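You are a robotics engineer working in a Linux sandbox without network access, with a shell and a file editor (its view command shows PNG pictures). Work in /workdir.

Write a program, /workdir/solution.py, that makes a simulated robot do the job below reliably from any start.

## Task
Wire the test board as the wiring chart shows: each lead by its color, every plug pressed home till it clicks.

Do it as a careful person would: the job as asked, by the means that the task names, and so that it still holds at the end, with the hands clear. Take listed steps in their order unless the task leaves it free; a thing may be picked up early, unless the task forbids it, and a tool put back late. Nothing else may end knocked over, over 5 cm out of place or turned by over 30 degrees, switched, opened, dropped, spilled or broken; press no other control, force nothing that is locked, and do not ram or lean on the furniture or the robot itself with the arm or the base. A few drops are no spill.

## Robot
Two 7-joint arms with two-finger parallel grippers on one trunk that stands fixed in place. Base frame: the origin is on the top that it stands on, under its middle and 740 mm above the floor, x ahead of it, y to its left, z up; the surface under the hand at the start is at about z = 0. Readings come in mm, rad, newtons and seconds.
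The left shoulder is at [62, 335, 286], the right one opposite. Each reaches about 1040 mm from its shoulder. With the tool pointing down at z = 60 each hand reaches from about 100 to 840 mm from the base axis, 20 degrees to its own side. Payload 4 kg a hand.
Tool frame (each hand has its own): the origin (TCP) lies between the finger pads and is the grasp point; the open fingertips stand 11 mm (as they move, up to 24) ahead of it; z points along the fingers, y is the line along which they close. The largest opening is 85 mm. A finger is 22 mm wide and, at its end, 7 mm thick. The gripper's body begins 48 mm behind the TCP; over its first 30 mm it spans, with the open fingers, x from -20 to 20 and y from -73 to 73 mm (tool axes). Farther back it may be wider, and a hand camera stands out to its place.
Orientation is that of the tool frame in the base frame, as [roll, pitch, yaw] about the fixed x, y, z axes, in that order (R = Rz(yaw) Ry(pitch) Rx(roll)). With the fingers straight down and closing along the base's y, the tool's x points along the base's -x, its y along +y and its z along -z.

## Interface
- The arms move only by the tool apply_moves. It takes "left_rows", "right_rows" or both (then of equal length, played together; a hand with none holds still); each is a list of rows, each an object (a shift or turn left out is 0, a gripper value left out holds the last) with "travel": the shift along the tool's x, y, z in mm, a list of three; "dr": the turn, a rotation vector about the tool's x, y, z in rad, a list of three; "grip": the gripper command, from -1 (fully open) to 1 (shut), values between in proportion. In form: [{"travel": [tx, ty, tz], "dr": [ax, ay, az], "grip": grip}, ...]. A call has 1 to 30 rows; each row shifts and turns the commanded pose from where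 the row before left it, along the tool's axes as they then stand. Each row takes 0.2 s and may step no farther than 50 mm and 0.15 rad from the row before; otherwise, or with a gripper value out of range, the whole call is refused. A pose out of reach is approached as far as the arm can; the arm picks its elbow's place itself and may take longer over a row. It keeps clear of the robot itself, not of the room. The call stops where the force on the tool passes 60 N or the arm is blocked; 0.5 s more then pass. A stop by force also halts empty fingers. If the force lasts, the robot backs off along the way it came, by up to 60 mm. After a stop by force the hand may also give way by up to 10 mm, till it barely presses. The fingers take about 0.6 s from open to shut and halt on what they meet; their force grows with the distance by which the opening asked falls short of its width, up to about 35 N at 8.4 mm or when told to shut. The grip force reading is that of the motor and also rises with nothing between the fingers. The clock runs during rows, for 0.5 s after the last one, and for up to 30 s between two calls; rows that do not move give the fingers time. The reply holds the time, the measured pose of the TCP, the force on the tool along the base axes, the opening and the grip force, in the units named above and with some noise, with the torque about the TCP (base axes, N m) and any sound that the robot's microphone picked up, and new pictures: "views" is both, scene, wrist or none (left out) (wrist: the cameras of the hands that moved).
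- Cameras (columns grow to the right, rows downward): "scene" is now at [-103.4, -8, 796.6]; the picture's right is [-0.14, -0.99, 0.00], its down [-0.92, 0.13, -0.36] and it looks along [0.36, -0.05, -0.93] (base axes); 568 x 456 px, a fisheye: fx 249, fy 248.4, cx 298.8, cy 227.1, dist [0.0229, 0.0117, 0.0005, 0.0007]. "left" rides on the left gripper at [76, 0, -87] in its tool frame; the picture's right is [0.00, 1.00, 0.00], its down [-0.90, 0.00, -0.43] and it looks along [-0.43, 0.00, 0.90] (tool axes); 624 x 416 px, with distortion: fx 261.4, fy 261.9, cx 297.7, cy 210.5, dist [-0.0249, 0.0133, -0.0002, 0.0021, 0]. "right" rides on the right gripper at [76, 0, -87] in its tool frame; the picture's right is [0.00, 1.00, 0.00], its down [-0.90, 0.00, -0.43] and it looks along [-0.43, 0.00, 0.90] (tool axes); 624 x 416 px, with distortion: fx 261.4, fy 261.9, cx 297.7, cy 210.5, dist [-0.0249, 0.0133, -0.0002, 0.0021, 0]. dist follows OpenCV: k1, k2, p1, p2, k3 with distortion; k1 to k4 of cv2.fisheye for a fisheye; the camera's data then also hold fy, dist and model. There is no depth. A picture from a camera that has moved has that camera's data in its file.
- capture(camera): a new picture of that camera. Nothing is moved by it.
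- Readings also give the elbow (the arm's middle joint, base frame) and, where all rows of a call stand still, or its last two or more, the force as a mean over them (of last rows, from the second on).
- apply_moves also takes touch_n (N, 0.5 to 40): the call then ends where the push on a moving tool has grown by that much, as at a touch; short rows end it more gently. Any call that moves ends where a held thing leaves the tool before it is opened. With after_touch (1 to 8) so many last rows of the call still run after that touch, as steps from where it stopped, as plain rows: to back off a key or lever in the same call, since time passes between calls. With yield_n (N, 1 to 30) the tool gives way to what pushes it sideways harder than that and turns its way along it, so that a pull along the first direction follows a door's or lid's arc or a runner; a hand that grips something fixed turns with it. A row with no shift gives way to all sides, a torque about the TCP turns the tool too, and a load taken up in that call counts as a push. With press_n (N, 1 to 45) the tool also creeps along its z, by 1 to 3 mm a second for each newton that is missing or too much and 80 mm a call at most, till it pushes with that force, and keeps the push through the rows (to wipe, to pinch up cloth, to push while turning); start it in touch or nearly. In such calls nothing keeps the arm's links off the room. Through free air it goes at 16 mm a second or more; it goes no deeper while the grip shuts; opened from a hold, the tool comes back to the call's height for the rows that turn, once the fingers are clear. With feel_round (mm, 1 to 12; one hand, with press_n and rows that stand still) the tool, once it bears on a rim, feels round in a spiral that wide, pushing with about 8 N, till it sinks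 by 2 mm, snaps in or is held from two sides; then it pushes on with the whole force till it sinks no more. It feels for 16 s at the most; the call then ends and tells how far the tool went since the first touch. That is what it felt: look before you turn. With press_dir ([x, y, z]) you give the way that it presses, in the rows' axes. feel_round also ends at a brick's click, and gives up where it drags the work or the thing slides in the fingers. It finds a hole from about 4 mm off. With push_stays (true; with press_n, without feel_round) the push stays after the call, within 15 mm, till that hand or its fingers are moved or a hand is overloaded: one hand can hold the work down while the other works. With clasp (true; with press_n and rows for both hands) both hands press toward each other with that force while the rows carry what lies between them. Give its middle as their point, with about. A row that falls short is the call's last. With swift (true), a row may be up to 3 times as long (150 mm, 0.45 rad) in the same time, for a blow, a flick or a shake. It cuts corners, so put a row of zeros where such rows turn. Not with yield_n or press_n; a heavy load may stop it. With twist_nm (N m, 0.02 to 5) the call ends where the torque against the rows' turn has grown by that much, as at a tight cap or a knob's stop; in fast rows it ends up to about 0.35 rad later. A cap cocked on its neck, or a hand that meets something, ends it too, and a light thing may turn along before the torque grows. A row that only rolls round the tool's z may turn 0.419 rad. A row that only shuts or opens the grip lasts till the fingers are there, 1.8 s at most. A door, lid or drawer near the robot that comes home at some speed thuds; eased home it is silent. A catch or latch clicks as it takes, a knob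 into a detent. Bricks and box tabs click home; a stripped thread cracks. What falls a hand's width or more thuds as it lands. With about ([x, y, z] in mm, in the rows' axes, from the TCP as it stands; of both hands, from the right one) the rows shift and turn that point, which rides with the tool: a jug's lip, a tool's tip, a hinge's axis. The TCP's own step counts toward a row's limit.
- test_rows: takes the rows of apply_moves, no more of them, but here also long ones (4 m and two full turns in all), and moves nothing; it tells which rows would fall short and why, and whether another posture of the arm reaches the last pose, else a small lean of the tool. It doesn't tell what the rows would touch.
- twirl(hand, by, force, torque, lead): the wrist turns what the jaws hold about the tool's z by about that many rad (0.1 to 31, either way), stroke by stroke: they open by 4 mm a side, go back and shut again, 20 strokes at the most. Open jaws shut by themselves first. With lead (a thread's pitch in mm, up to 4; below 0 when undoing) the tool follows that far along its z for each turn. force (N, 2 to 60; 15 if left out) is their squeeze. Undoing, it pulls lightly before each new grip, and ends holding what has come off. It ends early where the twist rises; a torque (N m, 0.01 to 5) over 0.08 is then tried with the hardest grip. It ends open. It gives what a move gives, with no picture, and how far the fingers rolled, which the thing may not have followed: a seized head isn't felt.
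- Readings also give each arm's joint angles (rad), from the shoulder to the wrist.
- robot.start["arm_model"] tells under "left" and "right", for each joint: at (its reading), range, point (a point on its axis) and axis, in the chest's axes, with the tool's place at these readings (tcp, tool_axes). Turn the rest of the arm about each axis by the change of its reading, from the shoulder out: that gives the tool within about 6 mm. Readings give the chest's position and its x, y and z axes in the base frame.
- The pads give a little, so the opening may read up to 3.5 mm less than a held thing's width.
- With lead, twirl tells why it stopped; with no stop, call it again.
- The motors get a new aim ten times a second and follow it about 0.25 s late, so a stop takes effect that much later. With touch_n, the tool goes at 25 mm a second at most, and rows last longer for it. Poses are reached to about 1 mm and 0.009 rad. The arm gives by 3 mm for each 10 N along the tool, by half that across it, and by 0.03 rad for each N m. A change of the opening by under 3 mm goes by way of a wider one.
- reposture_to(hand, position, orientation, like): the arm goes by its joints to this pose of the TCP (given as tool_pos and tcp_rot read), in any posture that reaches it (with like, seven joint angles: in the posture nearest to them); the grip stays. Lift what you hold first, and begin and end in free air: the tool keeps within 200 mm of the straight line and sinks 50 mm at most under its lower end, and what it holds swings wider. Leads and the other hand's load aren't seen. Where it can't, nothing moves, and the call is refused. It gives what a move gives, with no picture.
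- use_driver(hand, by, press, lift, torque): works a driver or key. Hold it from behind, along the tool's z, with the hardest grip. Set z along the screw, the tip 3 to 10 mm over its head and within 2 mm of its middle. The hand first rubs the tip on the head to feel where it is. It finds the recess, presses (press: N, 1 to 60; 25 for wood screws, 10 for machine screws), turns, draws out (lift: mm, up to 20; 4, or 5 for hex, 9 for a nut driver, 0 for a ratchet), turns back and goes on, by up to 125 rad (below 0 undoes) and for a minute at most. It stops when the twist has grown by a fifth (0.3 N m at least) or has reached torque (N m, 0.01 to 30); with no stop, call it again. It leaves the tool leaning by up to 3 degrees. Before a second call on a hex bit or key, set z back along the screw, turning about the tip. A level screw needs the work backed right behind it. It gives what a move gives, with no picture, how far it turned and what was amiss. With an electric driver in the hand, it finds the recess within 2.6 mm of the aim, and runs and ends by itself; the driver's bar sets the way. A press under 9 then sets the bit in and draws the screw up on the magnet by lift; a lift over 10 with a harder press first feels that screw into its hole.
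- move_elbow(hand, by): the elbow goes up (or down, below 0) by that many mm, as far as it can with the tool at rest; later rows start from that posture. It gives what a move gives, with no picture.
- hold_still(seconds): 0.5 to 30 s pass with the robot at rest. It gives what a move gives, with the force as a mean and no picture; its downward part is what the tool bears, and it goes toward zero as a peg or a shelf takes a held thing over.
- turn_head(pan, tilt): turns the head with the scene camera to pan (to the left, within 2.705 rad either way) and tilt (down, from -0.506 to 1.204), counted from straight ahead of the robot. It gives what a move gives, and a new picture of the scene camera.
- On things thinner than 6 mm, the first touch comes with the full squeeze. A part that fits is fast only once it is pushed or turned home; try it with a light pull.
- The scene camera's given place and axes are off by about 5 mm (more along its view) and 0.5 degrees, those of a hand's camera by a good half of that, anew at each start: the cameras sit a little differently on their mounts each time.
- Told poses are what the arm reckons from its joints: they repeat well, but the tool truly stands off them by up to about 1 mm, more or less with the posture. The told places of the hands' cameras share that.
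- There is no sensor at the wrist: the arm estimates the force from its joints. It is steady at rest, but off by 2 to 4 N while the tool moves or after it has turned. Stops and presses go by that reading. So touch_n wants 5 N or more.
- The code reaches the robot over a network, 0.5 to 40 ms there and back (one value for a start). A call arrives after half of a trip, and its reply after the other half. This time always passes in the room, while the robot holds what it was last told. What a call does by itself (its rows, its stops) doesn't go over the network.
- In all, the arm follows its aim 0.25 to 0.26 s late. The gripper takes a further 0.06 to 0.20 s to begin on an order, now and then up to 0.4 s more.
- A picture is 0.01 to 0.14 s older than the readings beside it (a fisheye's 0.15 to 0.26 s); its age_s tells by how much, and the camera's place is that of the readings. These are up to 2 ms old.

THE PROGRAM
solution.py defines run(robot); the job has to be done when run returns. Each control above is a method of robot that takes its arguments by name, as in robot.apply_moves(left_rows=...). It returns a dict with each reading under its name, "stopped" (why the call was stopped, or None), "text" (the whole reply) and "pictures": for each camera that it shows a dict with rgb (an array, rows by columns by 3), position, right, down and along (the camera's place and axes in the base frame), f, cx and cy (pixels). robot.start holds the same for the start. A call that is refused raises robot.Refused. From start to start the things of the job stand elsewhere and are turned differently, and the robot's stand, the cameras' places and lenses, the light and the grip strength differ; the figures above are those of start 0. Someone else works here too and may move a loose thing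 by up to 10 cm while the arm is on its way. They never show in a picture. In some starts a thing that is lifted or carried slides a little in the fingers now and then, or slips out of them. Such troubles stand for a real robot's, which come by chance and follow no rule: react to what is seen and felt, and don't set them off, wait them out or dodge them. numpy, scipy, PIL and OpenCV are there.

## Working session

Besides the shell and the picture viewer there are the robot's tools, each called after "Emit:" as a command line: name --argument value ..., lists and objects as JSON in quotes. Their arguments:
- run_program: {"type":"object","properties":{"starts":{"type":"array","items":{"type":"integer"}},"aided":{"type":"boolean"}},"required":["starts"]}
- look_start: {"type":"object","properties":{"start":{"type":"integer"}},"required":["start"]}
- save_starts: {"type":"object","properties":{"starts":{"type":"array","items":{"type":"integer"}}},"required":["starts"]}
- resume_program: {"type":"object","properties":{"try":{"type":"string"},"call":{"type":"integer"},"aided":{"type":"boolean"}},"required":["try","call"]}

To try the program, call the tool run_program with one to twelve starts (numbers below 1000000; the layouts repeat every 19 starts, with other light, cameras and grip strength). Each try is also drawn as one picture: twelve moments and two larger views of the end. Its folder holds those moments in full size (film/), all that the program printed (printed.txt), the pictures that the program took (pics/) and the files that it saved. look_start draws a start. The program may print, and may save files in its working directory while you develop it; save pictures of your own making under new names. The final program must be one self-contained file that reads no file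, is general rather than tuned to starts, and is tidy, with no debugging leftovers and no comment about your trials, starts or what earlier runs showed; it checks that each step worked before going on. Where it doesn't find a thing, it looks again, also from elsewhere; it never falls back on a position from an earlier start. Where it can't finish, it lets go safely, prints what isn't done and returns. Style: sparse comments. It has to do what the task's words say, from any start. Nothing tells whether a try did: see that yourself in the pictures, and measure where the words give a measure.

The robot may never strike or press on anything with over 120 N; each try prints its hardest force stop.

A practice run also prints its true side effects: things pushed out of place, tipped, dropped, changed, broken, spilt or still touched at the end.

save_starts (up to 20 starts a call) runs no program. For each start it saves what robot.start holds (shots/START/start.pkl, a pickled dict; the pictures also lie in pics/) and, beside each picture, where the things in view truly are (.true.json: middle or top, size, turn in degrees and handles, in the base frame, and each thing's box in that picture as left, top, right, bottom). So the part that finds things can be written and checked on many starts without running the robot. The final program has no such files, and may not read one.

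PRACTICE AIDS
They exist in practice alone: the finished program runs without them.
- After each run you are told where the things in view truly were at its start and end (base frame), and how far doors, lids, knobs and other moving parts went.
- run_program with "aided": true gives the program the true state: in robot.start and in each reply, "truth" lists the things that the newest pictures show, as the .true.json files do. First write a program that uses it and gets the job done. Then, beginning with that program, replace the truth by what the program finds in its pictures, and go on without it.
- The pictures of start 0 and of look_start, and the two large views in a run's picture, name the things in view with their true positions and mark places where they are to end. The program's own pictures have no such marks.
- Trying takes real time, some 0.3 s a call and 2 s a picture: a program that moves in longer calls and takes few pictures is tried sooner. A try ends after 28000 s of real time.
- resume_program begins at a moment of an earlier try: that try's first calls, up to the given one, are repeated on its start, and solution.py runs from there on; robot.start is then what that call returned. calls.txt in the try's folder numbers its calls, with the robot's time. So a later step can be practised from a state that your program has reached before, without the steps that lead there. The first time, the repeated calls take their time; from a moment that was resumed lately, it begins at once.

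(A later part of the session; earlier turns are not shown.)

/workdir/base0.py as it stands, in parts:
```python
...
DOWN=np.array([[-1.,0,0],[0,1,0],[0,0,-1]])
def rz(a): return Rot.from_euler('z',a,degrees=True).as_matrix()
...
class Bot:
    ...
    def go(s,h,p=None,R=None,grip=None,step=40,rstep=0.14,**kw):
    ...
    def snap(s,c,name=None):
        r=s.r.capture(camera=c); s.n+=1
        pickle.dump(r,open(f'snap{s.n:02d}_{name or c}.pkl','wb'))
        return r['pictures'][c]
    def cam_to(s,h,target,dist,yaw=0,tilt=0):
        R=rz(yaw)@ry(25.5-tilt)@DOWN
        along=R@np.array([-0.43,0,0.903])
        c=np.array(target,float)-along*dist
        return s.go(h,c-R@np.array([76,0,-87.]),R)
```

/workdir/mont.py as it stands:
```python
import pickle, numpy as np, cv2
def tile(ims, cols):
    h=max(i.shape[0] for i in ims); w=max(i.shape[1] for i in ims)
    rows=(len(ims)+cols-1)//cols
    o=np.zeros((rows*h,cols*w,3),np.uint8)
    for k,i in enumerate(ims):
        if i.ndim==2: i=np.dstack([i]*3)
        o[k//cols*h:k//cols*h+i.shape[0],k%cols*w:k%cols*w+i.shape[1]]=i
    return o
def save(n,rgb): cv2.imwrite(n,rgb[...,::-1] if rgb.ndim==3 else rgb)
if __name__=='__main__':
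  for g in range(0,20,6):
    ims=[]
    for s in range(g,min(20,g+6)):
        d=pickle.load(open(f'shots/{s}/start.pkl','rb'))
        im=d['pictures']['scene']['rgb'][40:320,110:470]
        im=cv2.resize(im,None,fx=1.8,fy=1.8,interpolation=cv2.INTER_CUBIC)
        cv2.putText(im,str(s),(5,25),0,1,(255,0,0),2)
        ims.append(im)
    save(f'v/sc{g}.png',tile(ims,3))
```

```bash
cd /workdir/runs/002_start0; ls . pics film; cut -c1-600 printed.txt; cat calls.txt | head
```

```text
.:
calls.txt
film
film.png
pics
printed.txt
snap01_left.pkl
snap02_left.pkl
snap03_left.pkl
snap04_left.pkl
snap05_left.pkl
snap06_left.pkl
snap07_left.pkl
snap08_left.pkl
snap09_right.pkl
snap10_right.pkl
snap11_right.pkl
snap12_right.pkl
solution.py

film:
00_0s.png
01_6s.png
02_6s.png
03_12s.png
04_12s.png
05_17s.png
06_17s.png
07_23s.png
08_23s.png
09_26s.png
10_26s.png
11_26s.png

pics:
000_left.json
000_left.png
000_right.json
000_right.png
000_scene.json
000_scene.png
002_left.json
002_left.png
004_left.json
004_left.png
006_left.json
006_left.png
009_left.json
009_left.png
011_left.json
011_left.png
013_left.json
013_left.png
015_left.json
015_left.png
018_left.json
018_left.png
023_right.json
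023_right.png
025_right.json
025_right.png
027_right.json
027_right.png
030_right.json
030_right.png
033_scene.json
033_scene.png
['Refused', 'start']
go left [401.4 -20.  238.8] err [ 0.1 -0.5  0.1] [-0.001 -0.002 -0.001] None F [2.2, 0.4, -0.5] gap 85.2 J [0.438, 0.789, -0.436, 1.061, -0.009, 1.66, 2.335] t 1.5
clock: 1.5
left_tool_pos: [401.5, -20.5, 238.9]
left_tcp_rot: [3.14, -0.443, -3.14]
left_wrist_force: [2.2, 0.4, -0.5]
left_moment: [-0.06, 0.28, -0.08]
left_finger_gap: 85.2
left_grip_force: 0.0
left_joint angles: [0.438, 0.789, -0.436, 1.061, -0.009, 1.66, 2.335]
left_elbow: [331.0, 208.8, 584.1]
right_tool_pos: [514.7, -364.8, 281.9]
right_tcp_rot: [-3.141, 0.002, -3.14]
right_wrist_force: [0.0, -0.3, -0.2]
right_moment: [0.02, 0.06, -0.01]
right_finger_gap: 85.2
right_grip_force: 0.2
right_joint angles: [0.595, 0.52, 1.086, 1.501, -0.463, 1.398, -2.625]
right_elbow: [241.9, -216.9, 648.1]
left joints allow a turn about the tool's z of: [1.396, -5.934]
chest position: [-0.1, 0.1, 285.7]
chest axes: [[1.0, 0.0, 0.0], [0.0, 1.0, 0.0], [0.0, 0.0, 1.0]]
head pan, tilt: [-0.138, 1.201]
{'stopped': None, 'clock': 1.5, 'left_tool_pos': [401.5, -20.5, 238.9], 'left_tcp_rot': [3.14, -0.443, -3.14], 'left_wrist_force': [2.2, 0.4, -0.5], 'left_moment': [-0.06, 0.28, -0.08], 'left_finger_gap': 85.2, 'left_grip_force': 0.0, 'left_joint angles': [0.438, 0.789, -0.436, 1.061, -0.009, 1.66, 2.335], 'left_elbow': [331.0, 208.8, 584.1], 'right_tool_pos': [514.7, -364.8, 281.9], 'right_tcp_rot': [-3.141, 0.002, -3.14], 'right_wrist_force': [0.0, -0.3, -0.2], 'right_moment': [0.02, 0.06, -0.01], 'right_finger_gap': 85.2, 'right_grip_force': 0.2, 'right_joint angles': [0.595, 0.52, 1.086, 1
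go left [381.3 -20.  108.8] err [-0.6  0.2 -0.2] [-0.001  0.002 -0.001] None F [2.7, 0.4, 0.4] gap 85.2 J [0.442, 0.89, -0.41, 1.316, 0.014, 1.312, 2.372] t 2.9
go left [381.3 120.  108.8] err [ 0.   0.5 -0.2] [ 0.002 -0.    -0.001] None F [2.1, 0.2, 0.3] gap 85.2 J [0.182, 0.754, -0.403, 1.616, 0.052, 1.204, 2.574] t 4.4
go left [439.8 120.  114.2] err [ 0.4 -0.9  0.2] [-0.    -0.     0.005] None F [1.0, -0.3, -0.6] gap 85.2 J [0.215, 0.668, -0.37, 1.648, 0.157, 1.026, 2.525] t 5.6
go left [439.8 -20.  114.2] err [ 0.1 -0.8 -0.6] [-0.004 -0.003  0.004] None F [1.2, 0.6, 0.2] gap 85.2 J [0.487, 0.81, -0.353, 1.351, 0.145, 1.154, 2.323] t 7.0
go left [281.3 236.  155.8] err [-0.9  0.5 -0.3] [0.006 0.004 0.001] None F [2.6, 1.6, 1.0] gap 85.2 J [-0.086, 0.44, -0.443, 2.03, 0.026, 1.131, 2.765] t 9.3
go left [281.2 236.   45.8] err [-0.  -0.1 -0.5] [-0.     0.005 -0.003] None F [1.5, 0.2, 0.4] gap 85.2 J [0.0, 0.7, -0.358, 2.112, 0.122, 0.799, 2.705] t 10.5
go left [250. 236.  30.] err [ 5.  -0.3  2.7] [-0.002  0.066  0.004] None F [2.1, 0.0, -0.5] gap 85.2 J [0.293, 0.513, -0.152, 2.529, 0.288, 0.173, 2.429] t 11.9
go left [350. 300. 250.] err [0.3 0.2 0.4] [ 0.002 -0.002 -0.   ] None F [0.9, -0.1, 0.6] gap 85.2 J [-0.319, 0.047, -0.429, 2.012, 0.019, 1.084, 3.023] t 14.0
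go right [ 381.3 -150.   168.8] err [-0.3  0.6  0.1] [0.    0.002 0.001] None F [0.7, -0.5, -0.5] gap 85.2 J [0.962, 0.773, 1.007, 1.634, -0.611, 1.576, -2.936] t 16.1
go right [ 381.3 -150.   108.8] err [ 0. -1.  0.] [-0.003  0.003 -0.   ] None F [0.6, 0.1, 0.7] gap 85.2 J [0.93, 0.866, 0.953, 1.695, -0.682, 1.459, -2.876] t 17.0
go right [ 439.8 -150.   114.2] err [0.8 0.6 1.1] [ 0.    -0.     0.002] None F [0.2, 1.0, -2.3] gap 85.2 J [1.0, 0.805, 1.023, 1.726, -0.721, 1.25, -2.878] t 18.0
go right [ 230.8 -356.   100.7] err [34.2 33.   1.1] [-0.     0.021  0.002] None F [1.2, 1.7, -1.2] gap 85.2 J [0.628, 0.232, 0.717, 2.532, -0.325, 0.483, -2.773] t 20.7
go right [ 250. -356.   30.] err [14.2 28.7 63.7] [0.002 0.031 0.002] None F [0.1, 1.7, -0.2] gap 85.2 J [0.162, 0.23, 0.182, 2.534, -0.098, 0.414, -3.039] t 22.8
go right [ 350. -300.  250.] err [0.4 0.5 0.5] [-0.001  0.003 -0.006] None F [0.7, -0.6, -2.8] gap 85.2 J [1.566, 0.117, 1.618, 2.049, -0.129, 1.105, -3.026] t 24.9
{'stopped': None, 'text': "right hand would fall short: row 2 (row 2: the arm would meet the robot's body; short by 46.0 mm and 0.0 rad; another posture of the arm reaches the last pose)", 'right hand would fall short': "row 2 (row 2: the arm would meet the robot's body; short by 46.0 mm and 0.0 rad; another posture of the arm reaches the last pose)", 'truth': [{'name': 'red lead', 'centre': [346.0, -381.0, 3.0], 'corners': [[253.0, -380.0, 7.0], [416.0, -413.0, 2.0], [426.0, -383.0, 2.0], [263.0, -340.0, 7.0]], 'top_z': 7.0}, {'name': 'red plug', 'centre': [243.0, -335.0, 7.0], 'size': [16.0,
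1 1.5 s apply_moves
2 1.6 s capture
3 2.9 s apply_moves
4 2.9 s capture
5 4.4 s apply_moves
6 4.5 s capture
7 5.6 s apply_moves
8 5.6 s capture
9 7.0 s apply_moves
10 7.0 s capture
```

```bash
cd /workdir; cat > sv.py <<'E'
import sys,glob,cv2
from mont import *
out,scale,cols=sys.argv[1],float(sys.argv[2]),int(sys.argv[3])
ims=[]
for f in sys.argv[4:]:
    im=cv2.resize(cv2.imread(f)[...,::-1],None,fx=scale,fy=scale,interpolation=cv2.INTER_CUBIC)
    cv2.putText(im,f.split('/')[-1][:-4],(5,20),0,.6,(255,0,255),2); ims.append(im)
save('v/'+out+'.png',tile(ims,cols))
E
python3 sv.py a 1.5 2 $(ls runs/002_start0/pics/*.png | head -4);python3 sv.py b 1.5 2 $(ls runs/002_start0/pics/*.png | tail -n +5| head -4); python3 sv.py c 1.5 2 $(ls runs/002_start0/pics/*.png | tail -n +9| head -4)
```

```text
(no output)
```

View /workdir/v/a.png

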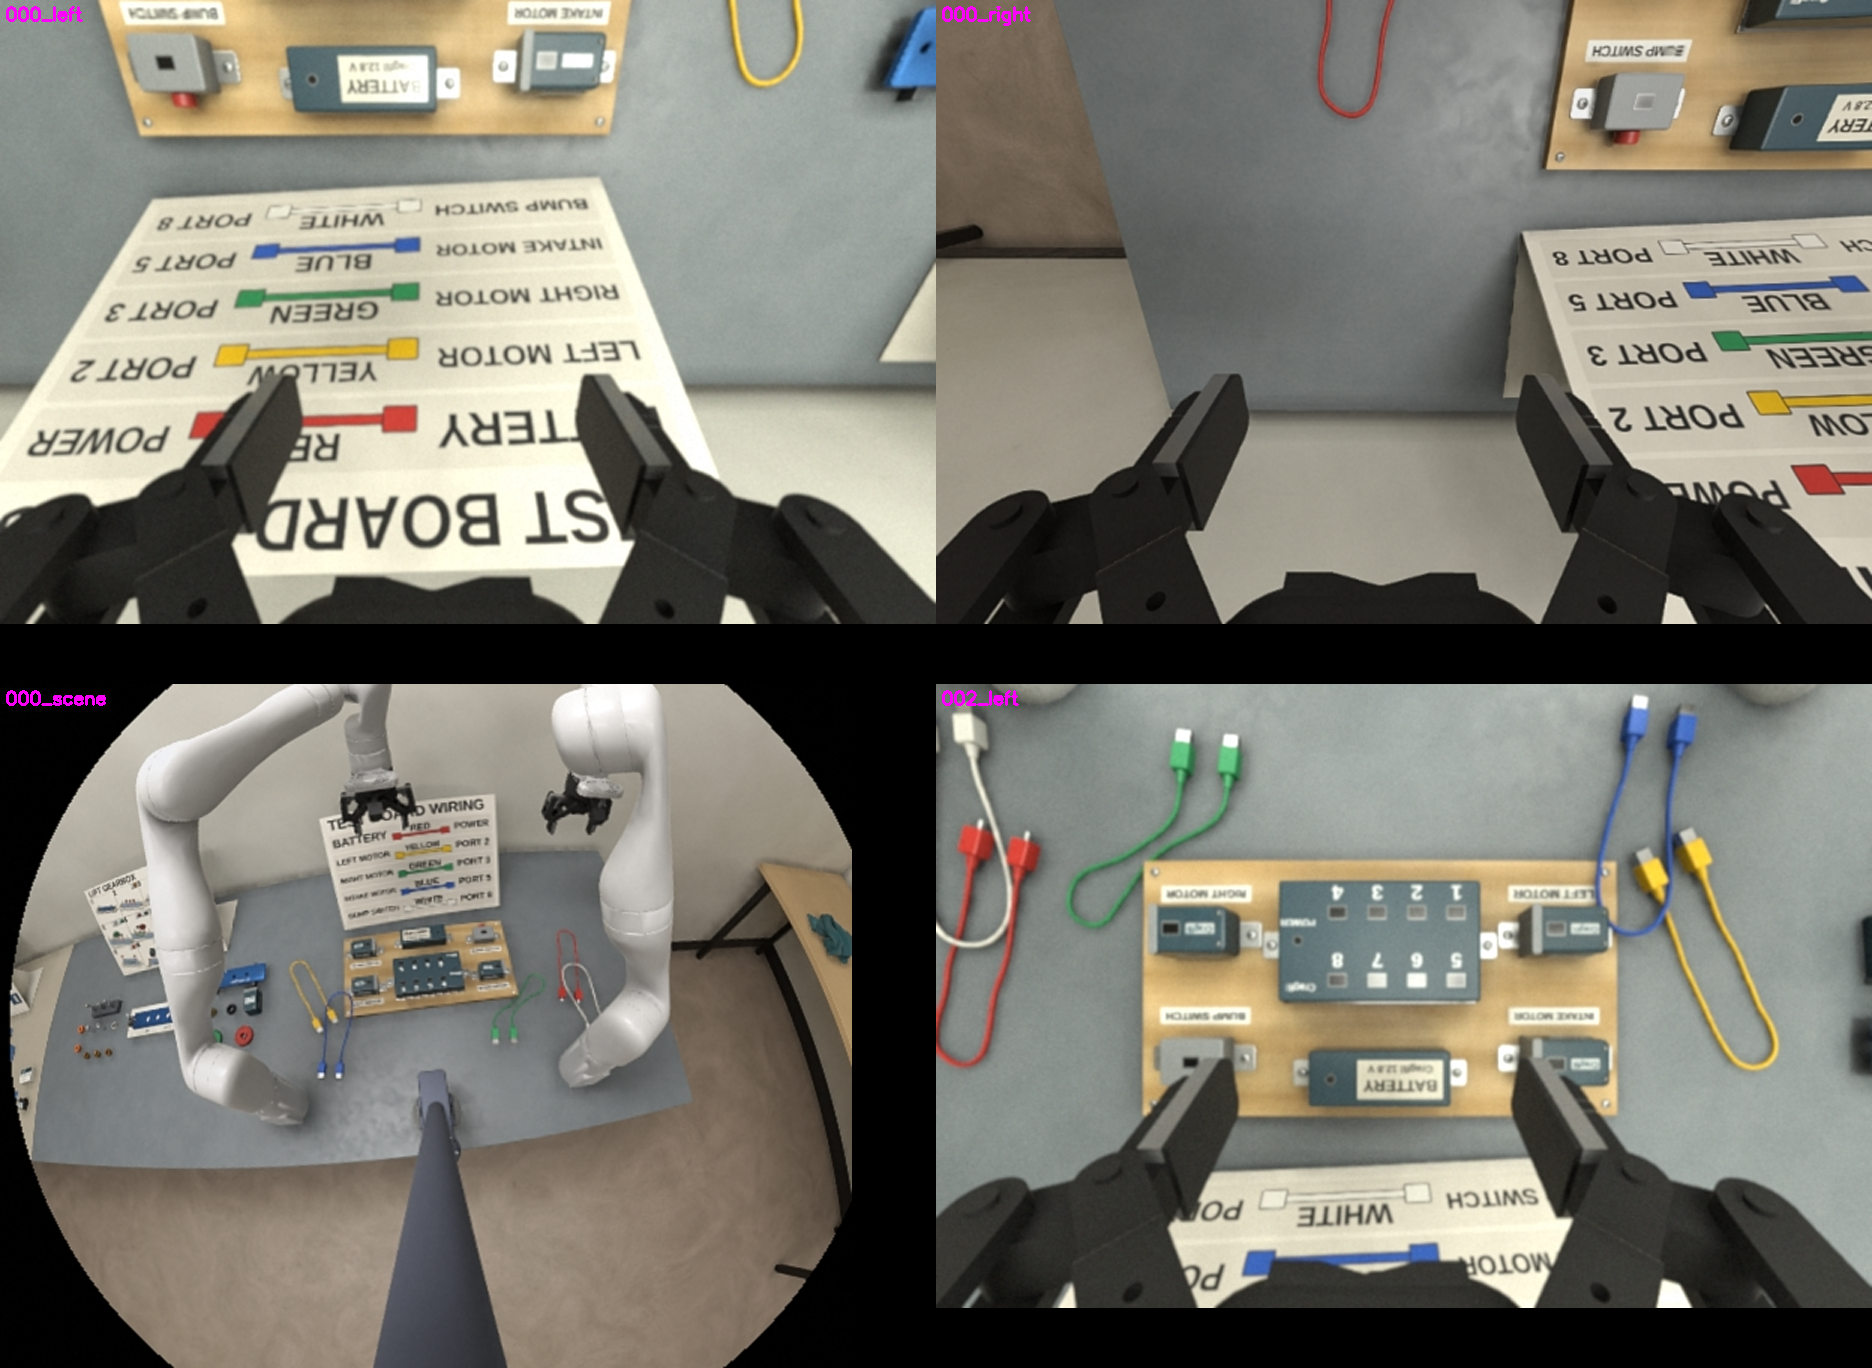

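View /workdir/v/b.png

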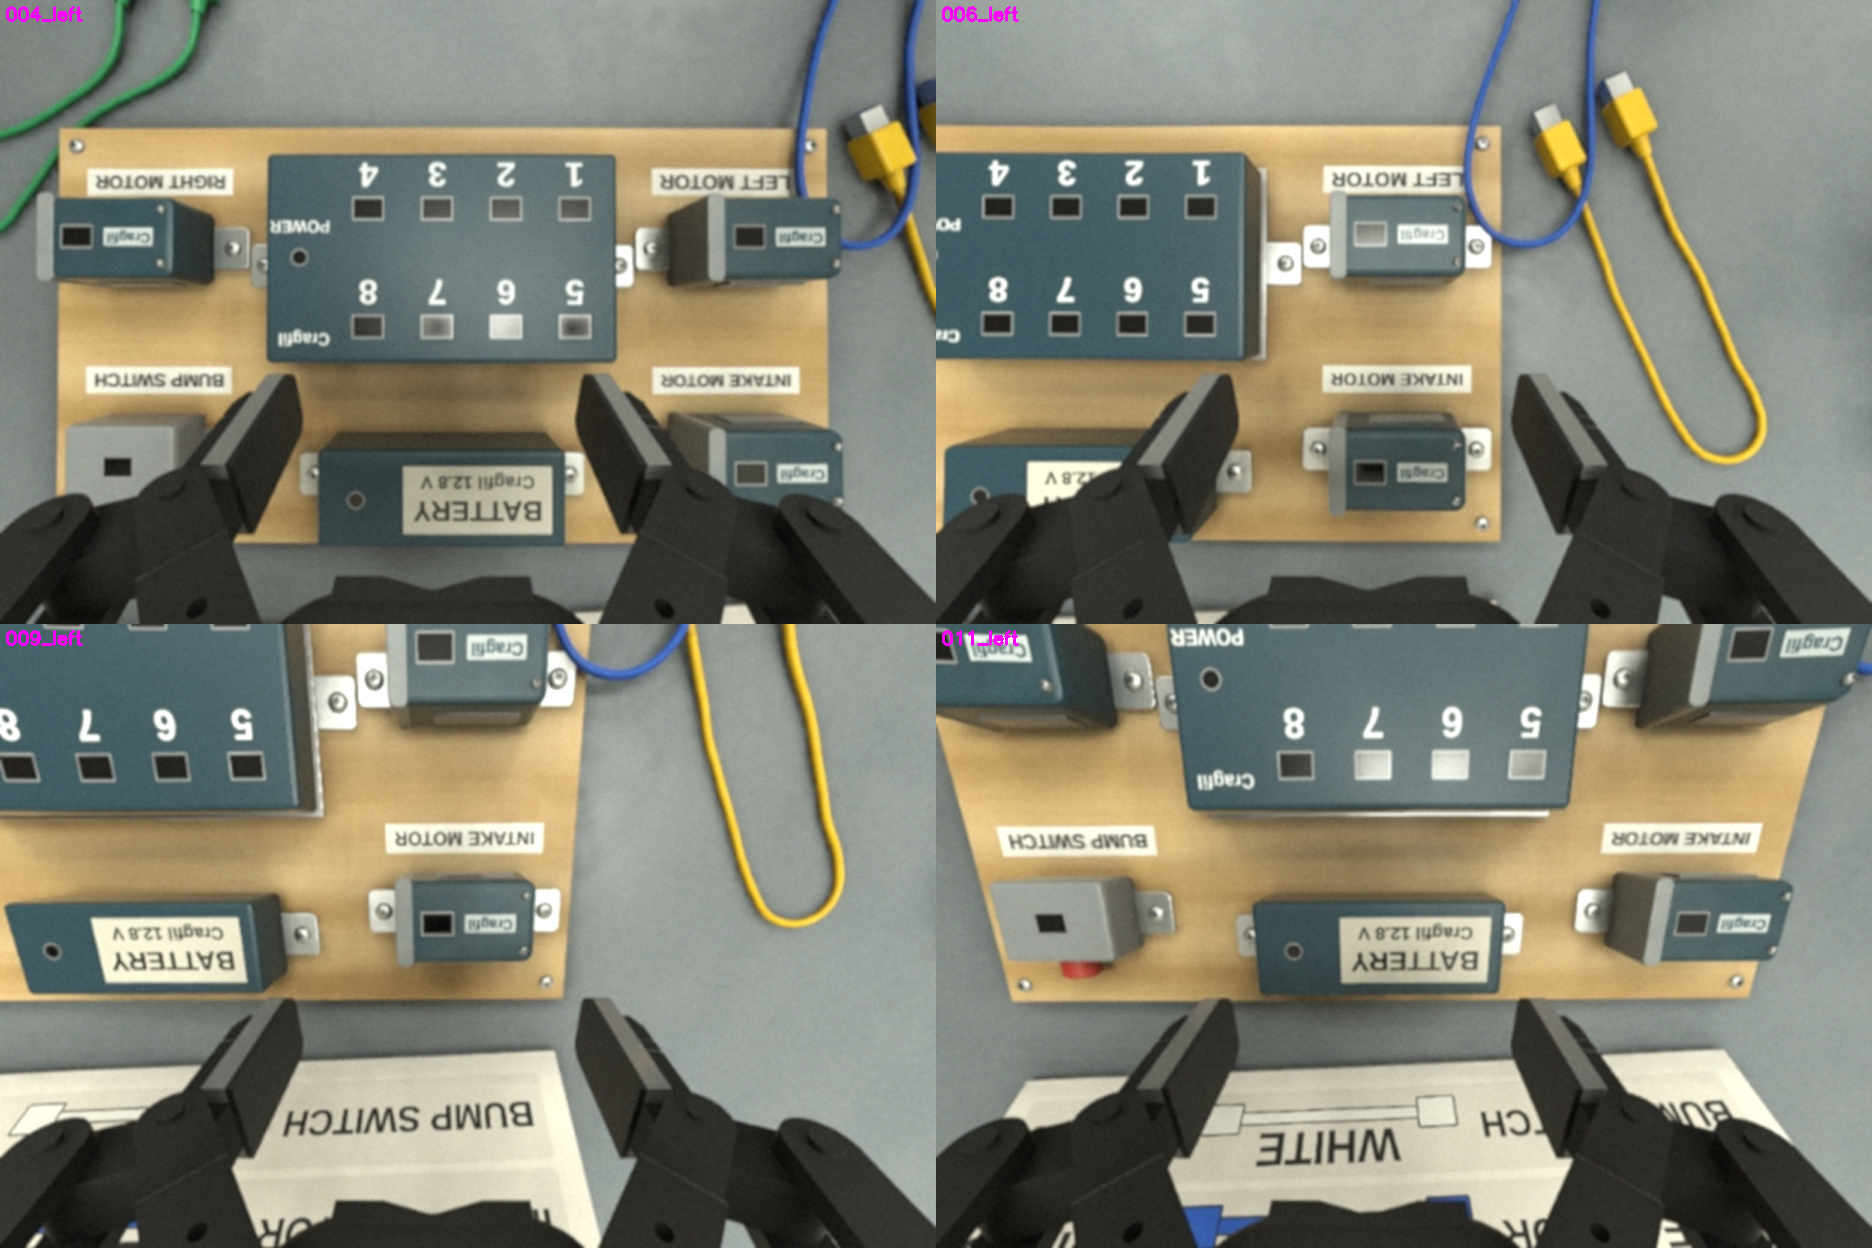

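View /workdir/v/c.png

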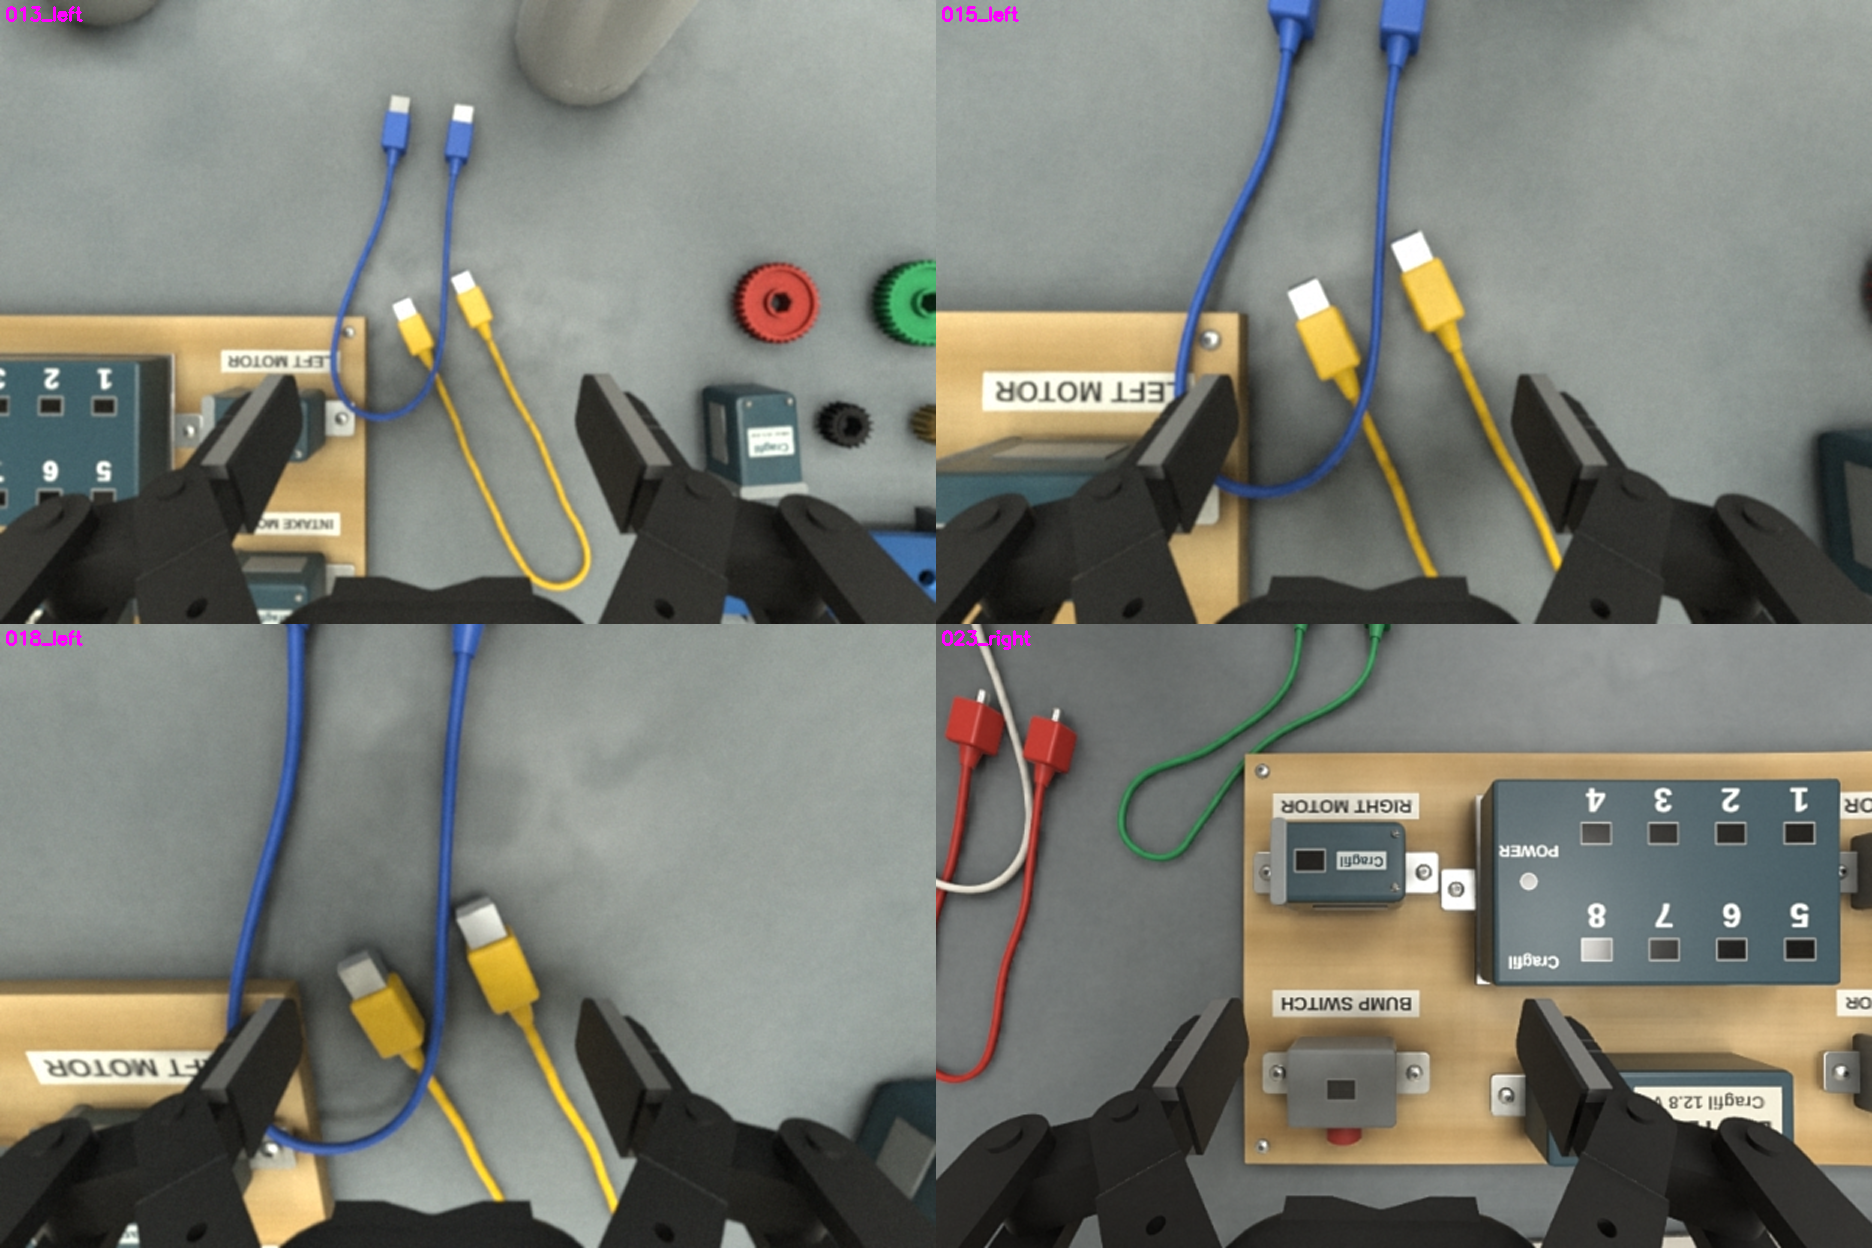

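View /workdir/runs/002_start0/film.png

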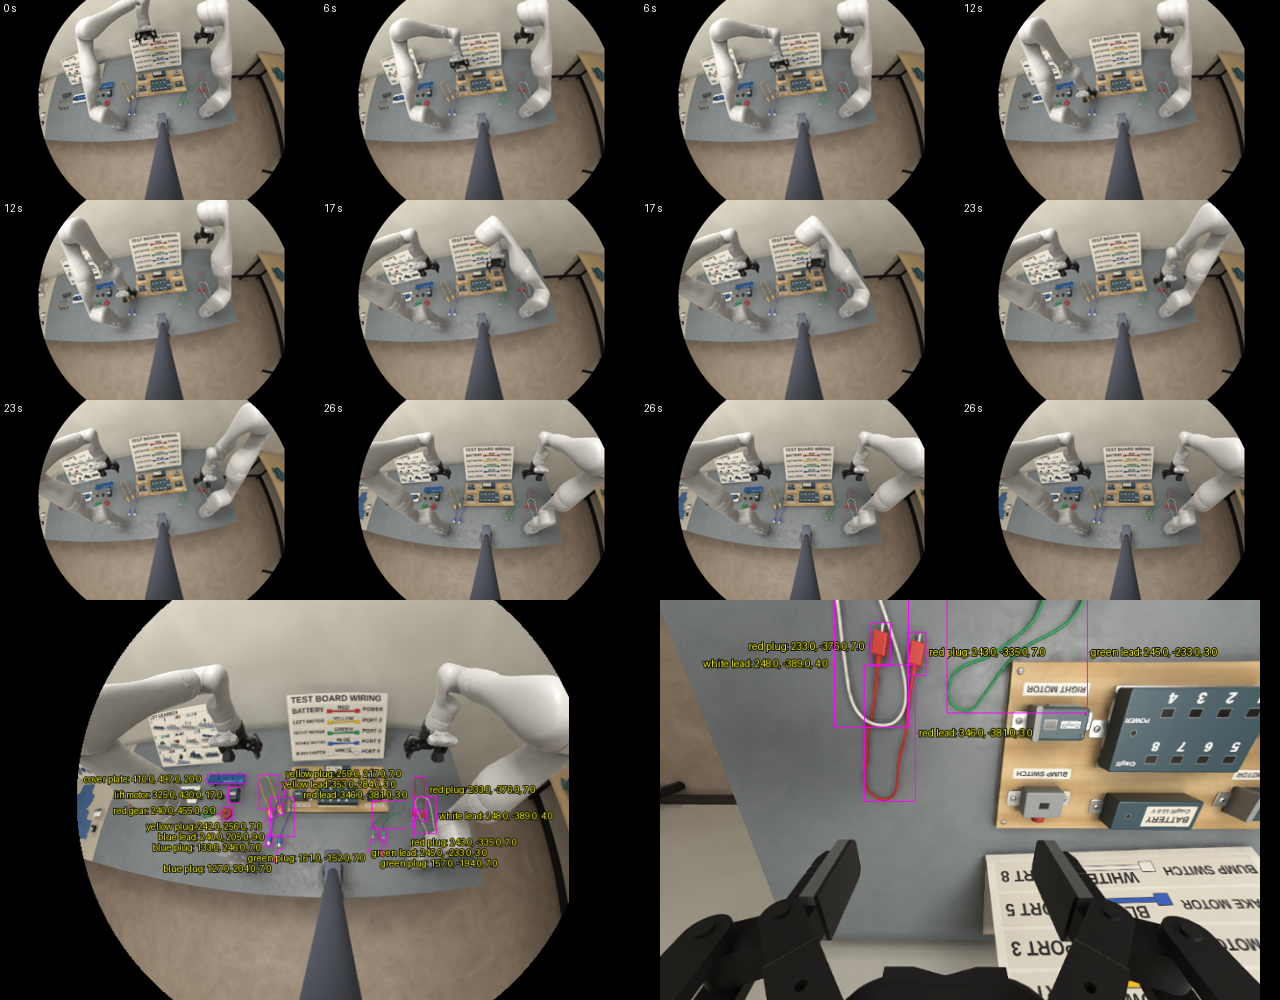

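```bash
cd /workdir; cat base0.py > solution.py; cat >> solution.py <<'E'
def run(robot):
    b=Bot(robot)
    b.go('right',[380,-420,280],DOWN)
    b.cam_to('left',[370,-20,20],330)
    for tgt,d,yaw,tilt in [([380,-20,30],230,0,0),([380,-20,30],200,0,-25),([380,-20,30],220,-50,0),([380,-20,30],220,50,-15),([370,-20,30],220,90,0),([370,-20,30],220,90,35),([370,-20,30],230,135,25),([370,-20,30],230,180,25),([370,-20,30],230,90,25),([400,110,30],180,0,-15),([400,-150,30],180,0,-15),([420,-40,30],160,0,-15),([340,-20,40],140,0,0)]:
        b.cam_to('left',tgt,d,yaw,tilt); b.snap('left')
    b.cam_to('left',[370,100,20],280)
    b.cam_to('left',[250,236,7],125,25,0);b.snap('left')
    b.cam_to('left',[250,236,7],200,25,0)
    b.cam_to('left',[242,256,7],150,-65,-45);b.snap('left')
    b.go('left',[330,100,300],rz(-90)@DOWN)
    robot.turn_head(pan=0,tilt=0.85)
    b.go('left',[330,100,200],DOWN,grip=0.6)
    b.cam_to('right',[320,100,270],300,90,-70);b.snap('right')
    b.go('left',[330,100,200],rz(90)@DOWN);b.snap('right');b.snap('left')
    b.go('left',grip=0.2);b.snap('right');b.snap('left')
    b.go('left',grip=1);b.snap('right');b.snap('left')
E
```

```text
(no output)
```

Emit:
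run_program --starts '[0]' --aided true

```text
start 0: the program ran to its end; ended at 53 s after 48 calls; force stops 1, the hardest at 75 N; side effects: none; picture: runs/003_start0/film.png
truly, at the start (base frame, mm): red lead middle [346.0, -381.0, 3.0]; red plug middle [233.0, -376.0, 7.0], turned -104.0 degrees; yellow lead middle [353.0, 284.0, 3.0]; yellow plug middle [242.0, 256.0, 7.0], turned -65.0 degrees; yellow plug middle [259.0, 217.0, 7.0], turned -65.0 degrees; green lead middle [245.0, -233.0, 3.0]; green plug middle [161.0, -152.0, 7.0], turned -96.0 degrees; green plug middle [157.0, -194.0, 7.0], turned -96.0 degrees; blue lead middle [240.0, 205.0, 9.0]; blue plug middle [133.0, 246.0, 7.0], turned -99.0 degrees; blue plug middle [127.0, 204.0, 7.0], turned -99.0 degrees; white lead middle [248.0, -389.0, 4.0]; wiring chart middle [612.0, -21.0, 133.0], turned -87.0 degrees
truly, at the end (base frame, mm): red lead middle [346.0, -381.0, 3.0]; red plug middle [243.0, -335.0, 7.0], turned -104.0 degrees; red plug middle [233.0, -376.0, 7.0], turned -104.0 degrees; yellow lead middle [353.0, 284.0, 3.0]; yellow plug middle [242.0, 256.0, 7.0], turned -65.0 degrees; yellow plug middle [259.0, 217.0, 7.0], turned -65.0 degrees; green lead middle [245.0, -233.0, 3.0]; green plug middle [161.0, -152.0, 7.0], turned -96.0 degrees; green plug middle [157.0, -194.0, 7.0], turned -96.0 degrees; blue lead middle [240.0, 205.0, 9.0]; blue plug middle [133.0, 246.0, 7.0], turned -99.0 degrees; blue plug middle [127.0, 204.0, 7.0], turned -99.0 degrees; white lead middle [248.0, -389.0, 4.0]; white plug middle [135.0, -380.0, 7.0], turned -86.0 degrees; white plug middle [138.0, -422.0, 7.0], turned -86.0 degrees; wiring chart middle [599.0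, -35.0, 133.0], turned -88.0 degrees
 [-0.3  0.4 -0.4] [ 0.001  0.003 -0.001] None F [2.7, 0.0, 0.0] gap 85.2 J [0.244, 1.072, -0.251, 1.089, -0.065, 1.649, 2.714] t 23.9
go left [ 448.  -150.    88.4] err [-1.  43.5 -0.8] [-0.001 -0.009 -0.003] None F [2.7, -0.4, 1.1] gap 85.2 J [0.602, 1.461, -0.545, 0.18, 0.059, 2.049, 2.337] t 26.2
go left [462.8 -40.   69. ] err [ -3.8 -16.4   4.7] [0.005 0.001 0.001] stopped in row 2 (left hand): the arm was blocked; the commanded pose is now the measured one F [2.9, 0.3, 0.1] gap 85.2 J [0.468, 1.374, -0.539, 0.476, 0.073, 1.895, 2.403] t 27.4
go left [371.2 -20.   68.8] err [-0.5 -1.1 -0.7] [-0.005 -0.    -0.   ] None F [1.5, 0.6, 0.0] gap 85.2 J [0.387, 0.97, -0.543, 1.368, 0.141, 1.216, 2.279] t 29.8
go left [401.3 100.  188.8] err [-0.1  1.   0.6] [-0.001 -0.002 -0.   ] None F [2.8, -0.8, -0.5] gap 85.2 J [0.112, 0.728, -0.604, 1.424, 0.124, 1.454, 2.447] t 31.4
go left [278.3 249.2  20.8] err [-0.7 -0.9 -0.7] [0.001 0.005 0.002] None F [2.0, 0.4, 1.5] gap 85.2 J [-0.244, 0.768, -0.433, 2.208, 0.099, 0.607, 2.48] t 33.3
go left [278.3 249.2  95.8] err [ 0.8 -0.2  0.7] [-0.    -0.007  0.003] None F [2.3, 0.9, 0.0] gap 85.2 J [-0.323, 0.562, -0.536, 2.169, 0.03, 0.84, 2.492] t 34.2
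go left [262.9 211.1  12.3] err [20.7 10.8 24.7] [ 0.277 -0.195 -0.22 ] stopped in row 13 (left hand): the force on the tool passed its limit at 75 N (the readings are from after the stop); the commanded pose is now the measured one F [3.5, -0.4, -1.3] gap 85.2 J [0.328, 1.175, -0.531, 1.616, 0.475, 1.573, 2.744] t 37.2
go left [330. 100. 300.] err [ 0.2 -7.  -4.4] [0.015 0.026 0.024] None F [1.3, -1.1, -0.4] gap 85.2 J [-0.162, 0.867, -1.833, 1.689, 0.817, 1.716, 3.065] t 40.5
go left [330. 100. 200.] err [-0.2  0.2 -0.1] [ 0.002 -0.005 -0.001] None F [2.0, -0.9, 1.1] gap 17.2 J [-0.201, 0.62, -1.365, 1.937, 0.674, 1.155, 1.714] t 44.9
go right [320.  288.1 305.1] err [  34.6 -412.4  -15. ] [-0.743 -0.741  0.679] None F [0.1, 0.4, 0.3] gap 85.2 J [1.26, 0.829, 1.038, 1.253, -0.162, 1.965, -2.847] t 47.2
go left [330. 100. 200.] err [0.7 0.7 0.5] [-0.002 -0.005  0.   ] None F [0.8, 1.0, 1.1] gap 17.2 J [-0.195, 0.621, -1.358, 1.927, 0.667, 1.166, 0.15] t 50.2
go left [330.7 100.7 200.5] err [ 0.  -0.1 -0.2] [-0.     0.001 -0.002] None F [1.0, 0.4, 1.1] gap 34.0 J [-0.195, 0.62, -1.356, 1.927, 0.667, 1.164, 0.15] t 51.4
go left [330.7 100.6 200.3] err [0. 0. 0.] [-0.002  0.    -0.   ] None F [1.3, 0.1, 1.0] gap 0.0 J [-0.195, 0.62, -1.356, 1.927, 0.667, 1.164, 0.15] t 52.6
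```

```bash
cd /workdir; ls runs; cut -c1-200 runs/003*/printed.txt; python3 sv.py a 1.2 2 $(ls runs/003*/pics/*.png | tail -10 | grep -v scene| head -6)
```

```text
002_start0
003_start0
go right [ 380. -420.  280.] err [-0.7  0.4 -0.1] [-0.002 -0.006 -0.002] None F [1.0, 0.3, -0.4] gap 85.2 J [0.812, 0.159, 1.264, 1.885, -0.166, 1.21, -2.634] t 1.4
go left [401.4 -20.  238.8] err [-0.5 -1.  -0.3] [-0.002 -0.003 -0.005] None F [3.2, 0.3, 0.3] gap 85.2 J [0.442, 0.787, -0.435, 1.063, -0.009, 1.658, 2.33] t 3.0
go left [411.3 -20.  148.8] err [0.  0.5 0.8] [0.001 0.003 0.006] None F [2.5, 0.8, 0.0] gap 85.2 J [0.431, 0.888, -0.407, 1.162, 0.012, 1.471, 2.395] t 4.2
go left [445.9 -20.   97.3] err [ 4.3 -2.5  9.2] [ 0.014 -0.019  0.008] None F [1.4, 0.7, -0.5] gap 85.2 J [0.421, 1.379, -0.483, 0.449, -0.056, 2.049, 2.436] t 5.6
go left [400.1 -44.  138.8] err [-3.4  2.7 -9.8] [0.003 0.021 0.011] None F [3.9, -1.3, -0.2] gap 85.2 J [0.646, 1.031, -0.503, 0.962, 0.358, 1.698, 2.957] t 7.6
go left [417.5  24.7 127. ] err [-0.1 -0.   0.5] [ 0.003 -0.007 -0.005] None F [1.8, -0.5, 0.6] gap 85.2 J [0.045, 0.813, -0.424, 1.604, -0.415, 1.047, 2.14] t 10.7
go left [370.   11.3 138.8] err [-0.5  0.   0.3] [-0.     0.004  0.002] None F [2.1, 1.5, 0.6] gap 85.2 J [0.323, 0.442, -0.278, 2.072, -0.602, 0.469, 1.527] t 12.5
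go left [370.  -56.8 137.1] err [0.6 0.5 0.4] [-0.001  0.002 -0.002] None F [1.8, 1.2, 0.8] gap 85.2 J [1.124, 0.703, 0.298, 1.442, -0.094, 1.15, 0.733] t 14.2
go left [385.4 -35.4 150.9] err [-0.3 -1.2 -0.5] [-0.002 -0.004 -0.   ] None F [0.4, 0.5, 1.4] gap 85.2 J [1.141, 0.602, 0.471, 1.611, -0.314, 0.998, 0.215] t 15.9
go left [391.8 -20.  150.9] err [-0.1  0.   0.2] [0.002 0.003 0.005] None F [0.7, 1.7, 2.1] gap 85.2 J [1.248, 0.627, 0.686, 1.646, -0.442, 1.023, -0.419] t 17.7
go left [370.  -41.8 150.9] err [0.6 0.3 0.8] [0.001 0.002 0.   ] None F [0.6, 2.1, 0.5] gap 85.2 J [1.026, 0.565, 0.243, 1.627, -0.168, 0.962, 0.846] t 20.7
go left [448.  110.   88.4] err [-0.3  0.4 -0.4] [ 0.001  0.003 -0.001] None F [2.7, 0.0, 0.0] gap 85.2 J [0.244, 1.072, -0.251, 1.089, -0.065, 1.649, 2.714] t 23.9
go left [ 448.  -150.    88.4] err [-1.  43.5 -0.8] [-0.001 -0.009 -0.003] None F [2.7, -0.4, 1.1] gap 85.2 J [0.602, 1.461, -0.545, 0.18, 0.059, 2.049, 2.337] t 26.2
go left [462.8 -40.   69. ] err [ -3.8 -16.4   4.7] [0.005 0.001 0.001] stopped in row 2 (left hand): the arm was blocked; the commanded pose is now the measured one F [2.9, 0.3, 0.1] gap 85.2 J [0.46
go left [371.2 -20.   68.8] err [-0.5 -1.1 -0.7] [-0.005 -0.    -0.   ] None F [1.5, 0.6, 0.0] gap 85.2 J [0.387, 0.97, -0.543, 1.368, 0.141, 1.216, 2.279] t 29.8
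go left [401.3 100.  188.8] err [-0.1  1.   0.6] [-0.001 -0.002 -0.   ] None F [2.8, -0.8, -0.5] gap 85.2 J [0.112, 0.728, -0.604, 1.424, 0.124, 1.454, 2.447] t 31.4
go left [278.3 249.2  20.8] err [-0.7 -0.9 -0.7] [0.001 0.005 0.002] None F [2.0, 0.4, 1.5] gap 85.2 J [-0.244, 0.768, -0.433, 2.208, 0.099, 0.607, 2.48] t 33.3
go left [278.3 249.2  95.8] err [ 0.8 -0.2  0.7] [-0.    -0.007  0.003] None F [2.3, 0.9, 0.0] gap 85.2 J [-0.323, 0.562, -0.536, 2.169, 0.03, 0.84, 2.492] t 34.2
go left [262.9 211.1  12.3] err [20.7 10.8 24.7] [ 0.277 -0.195 -0.22 ] stopped in row 13 (left hand): the force on the tool passed its limit at 75 N (the readings are from after the stop); the comman
go left [330. 100. 300.] err [ 0.2 -7.  -4.4] [0.015 0.026 0.024] None F [1.3, -1.1, -0.4] gap 85.2 J [-0.162, 0.867, -1.833, 1.689, 0.817, 1.716, 3.065] t 40.5
go left [330. 100. 200.] err [-0.2  0.2 -0.1] [ 0.002 -0.005 -0.001] None F [2.0, -0.9, 1.1] gap 17.2 J [-0.201, 0.62, -1.365, 1.937, 0.674, 1.155, 1.714] t 44.9
go right [320.  288.1 305.1] err [  34.6 -412.4  -15. ] [-0.743 -0.741  0.679] None F [0.1, 0.4, 0.3] gap 85.2 J [1.26, 0.829, 1.038, 1.253, -0.162, 1.965, -2.847] t 47.2
go left [330. 100. 200.] err [0.7 0.7 0.5] [-0.002 -0.005  0.   ] None F [0.8, 1.0, 1.1] gap 17.2 J [-0.195, 0.621, -1.358, 1.927, 0.667, 1.166, 0.15] t 50.2
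go left [330.7 100.7 200.5] err [ 0.  -0.1 -0.2] [-0.     0.001 -0.002] None F [1.0, 0.4, 1.1] gap 34.0 J [-0.195, 0.62, -1.356, 1.927, 0.667, 1.164, 0.15] t 51.4
go left [330.7 100.6 200.3] err [0. 0. 0.] [-0.002  0.    -0.   ] None F [1.3, 0.1, 1.0] gap 0.0 J [-0.195, 0.62, -1.356, 1.927, 0.667, 1.164, 0.15] t 52.6
```

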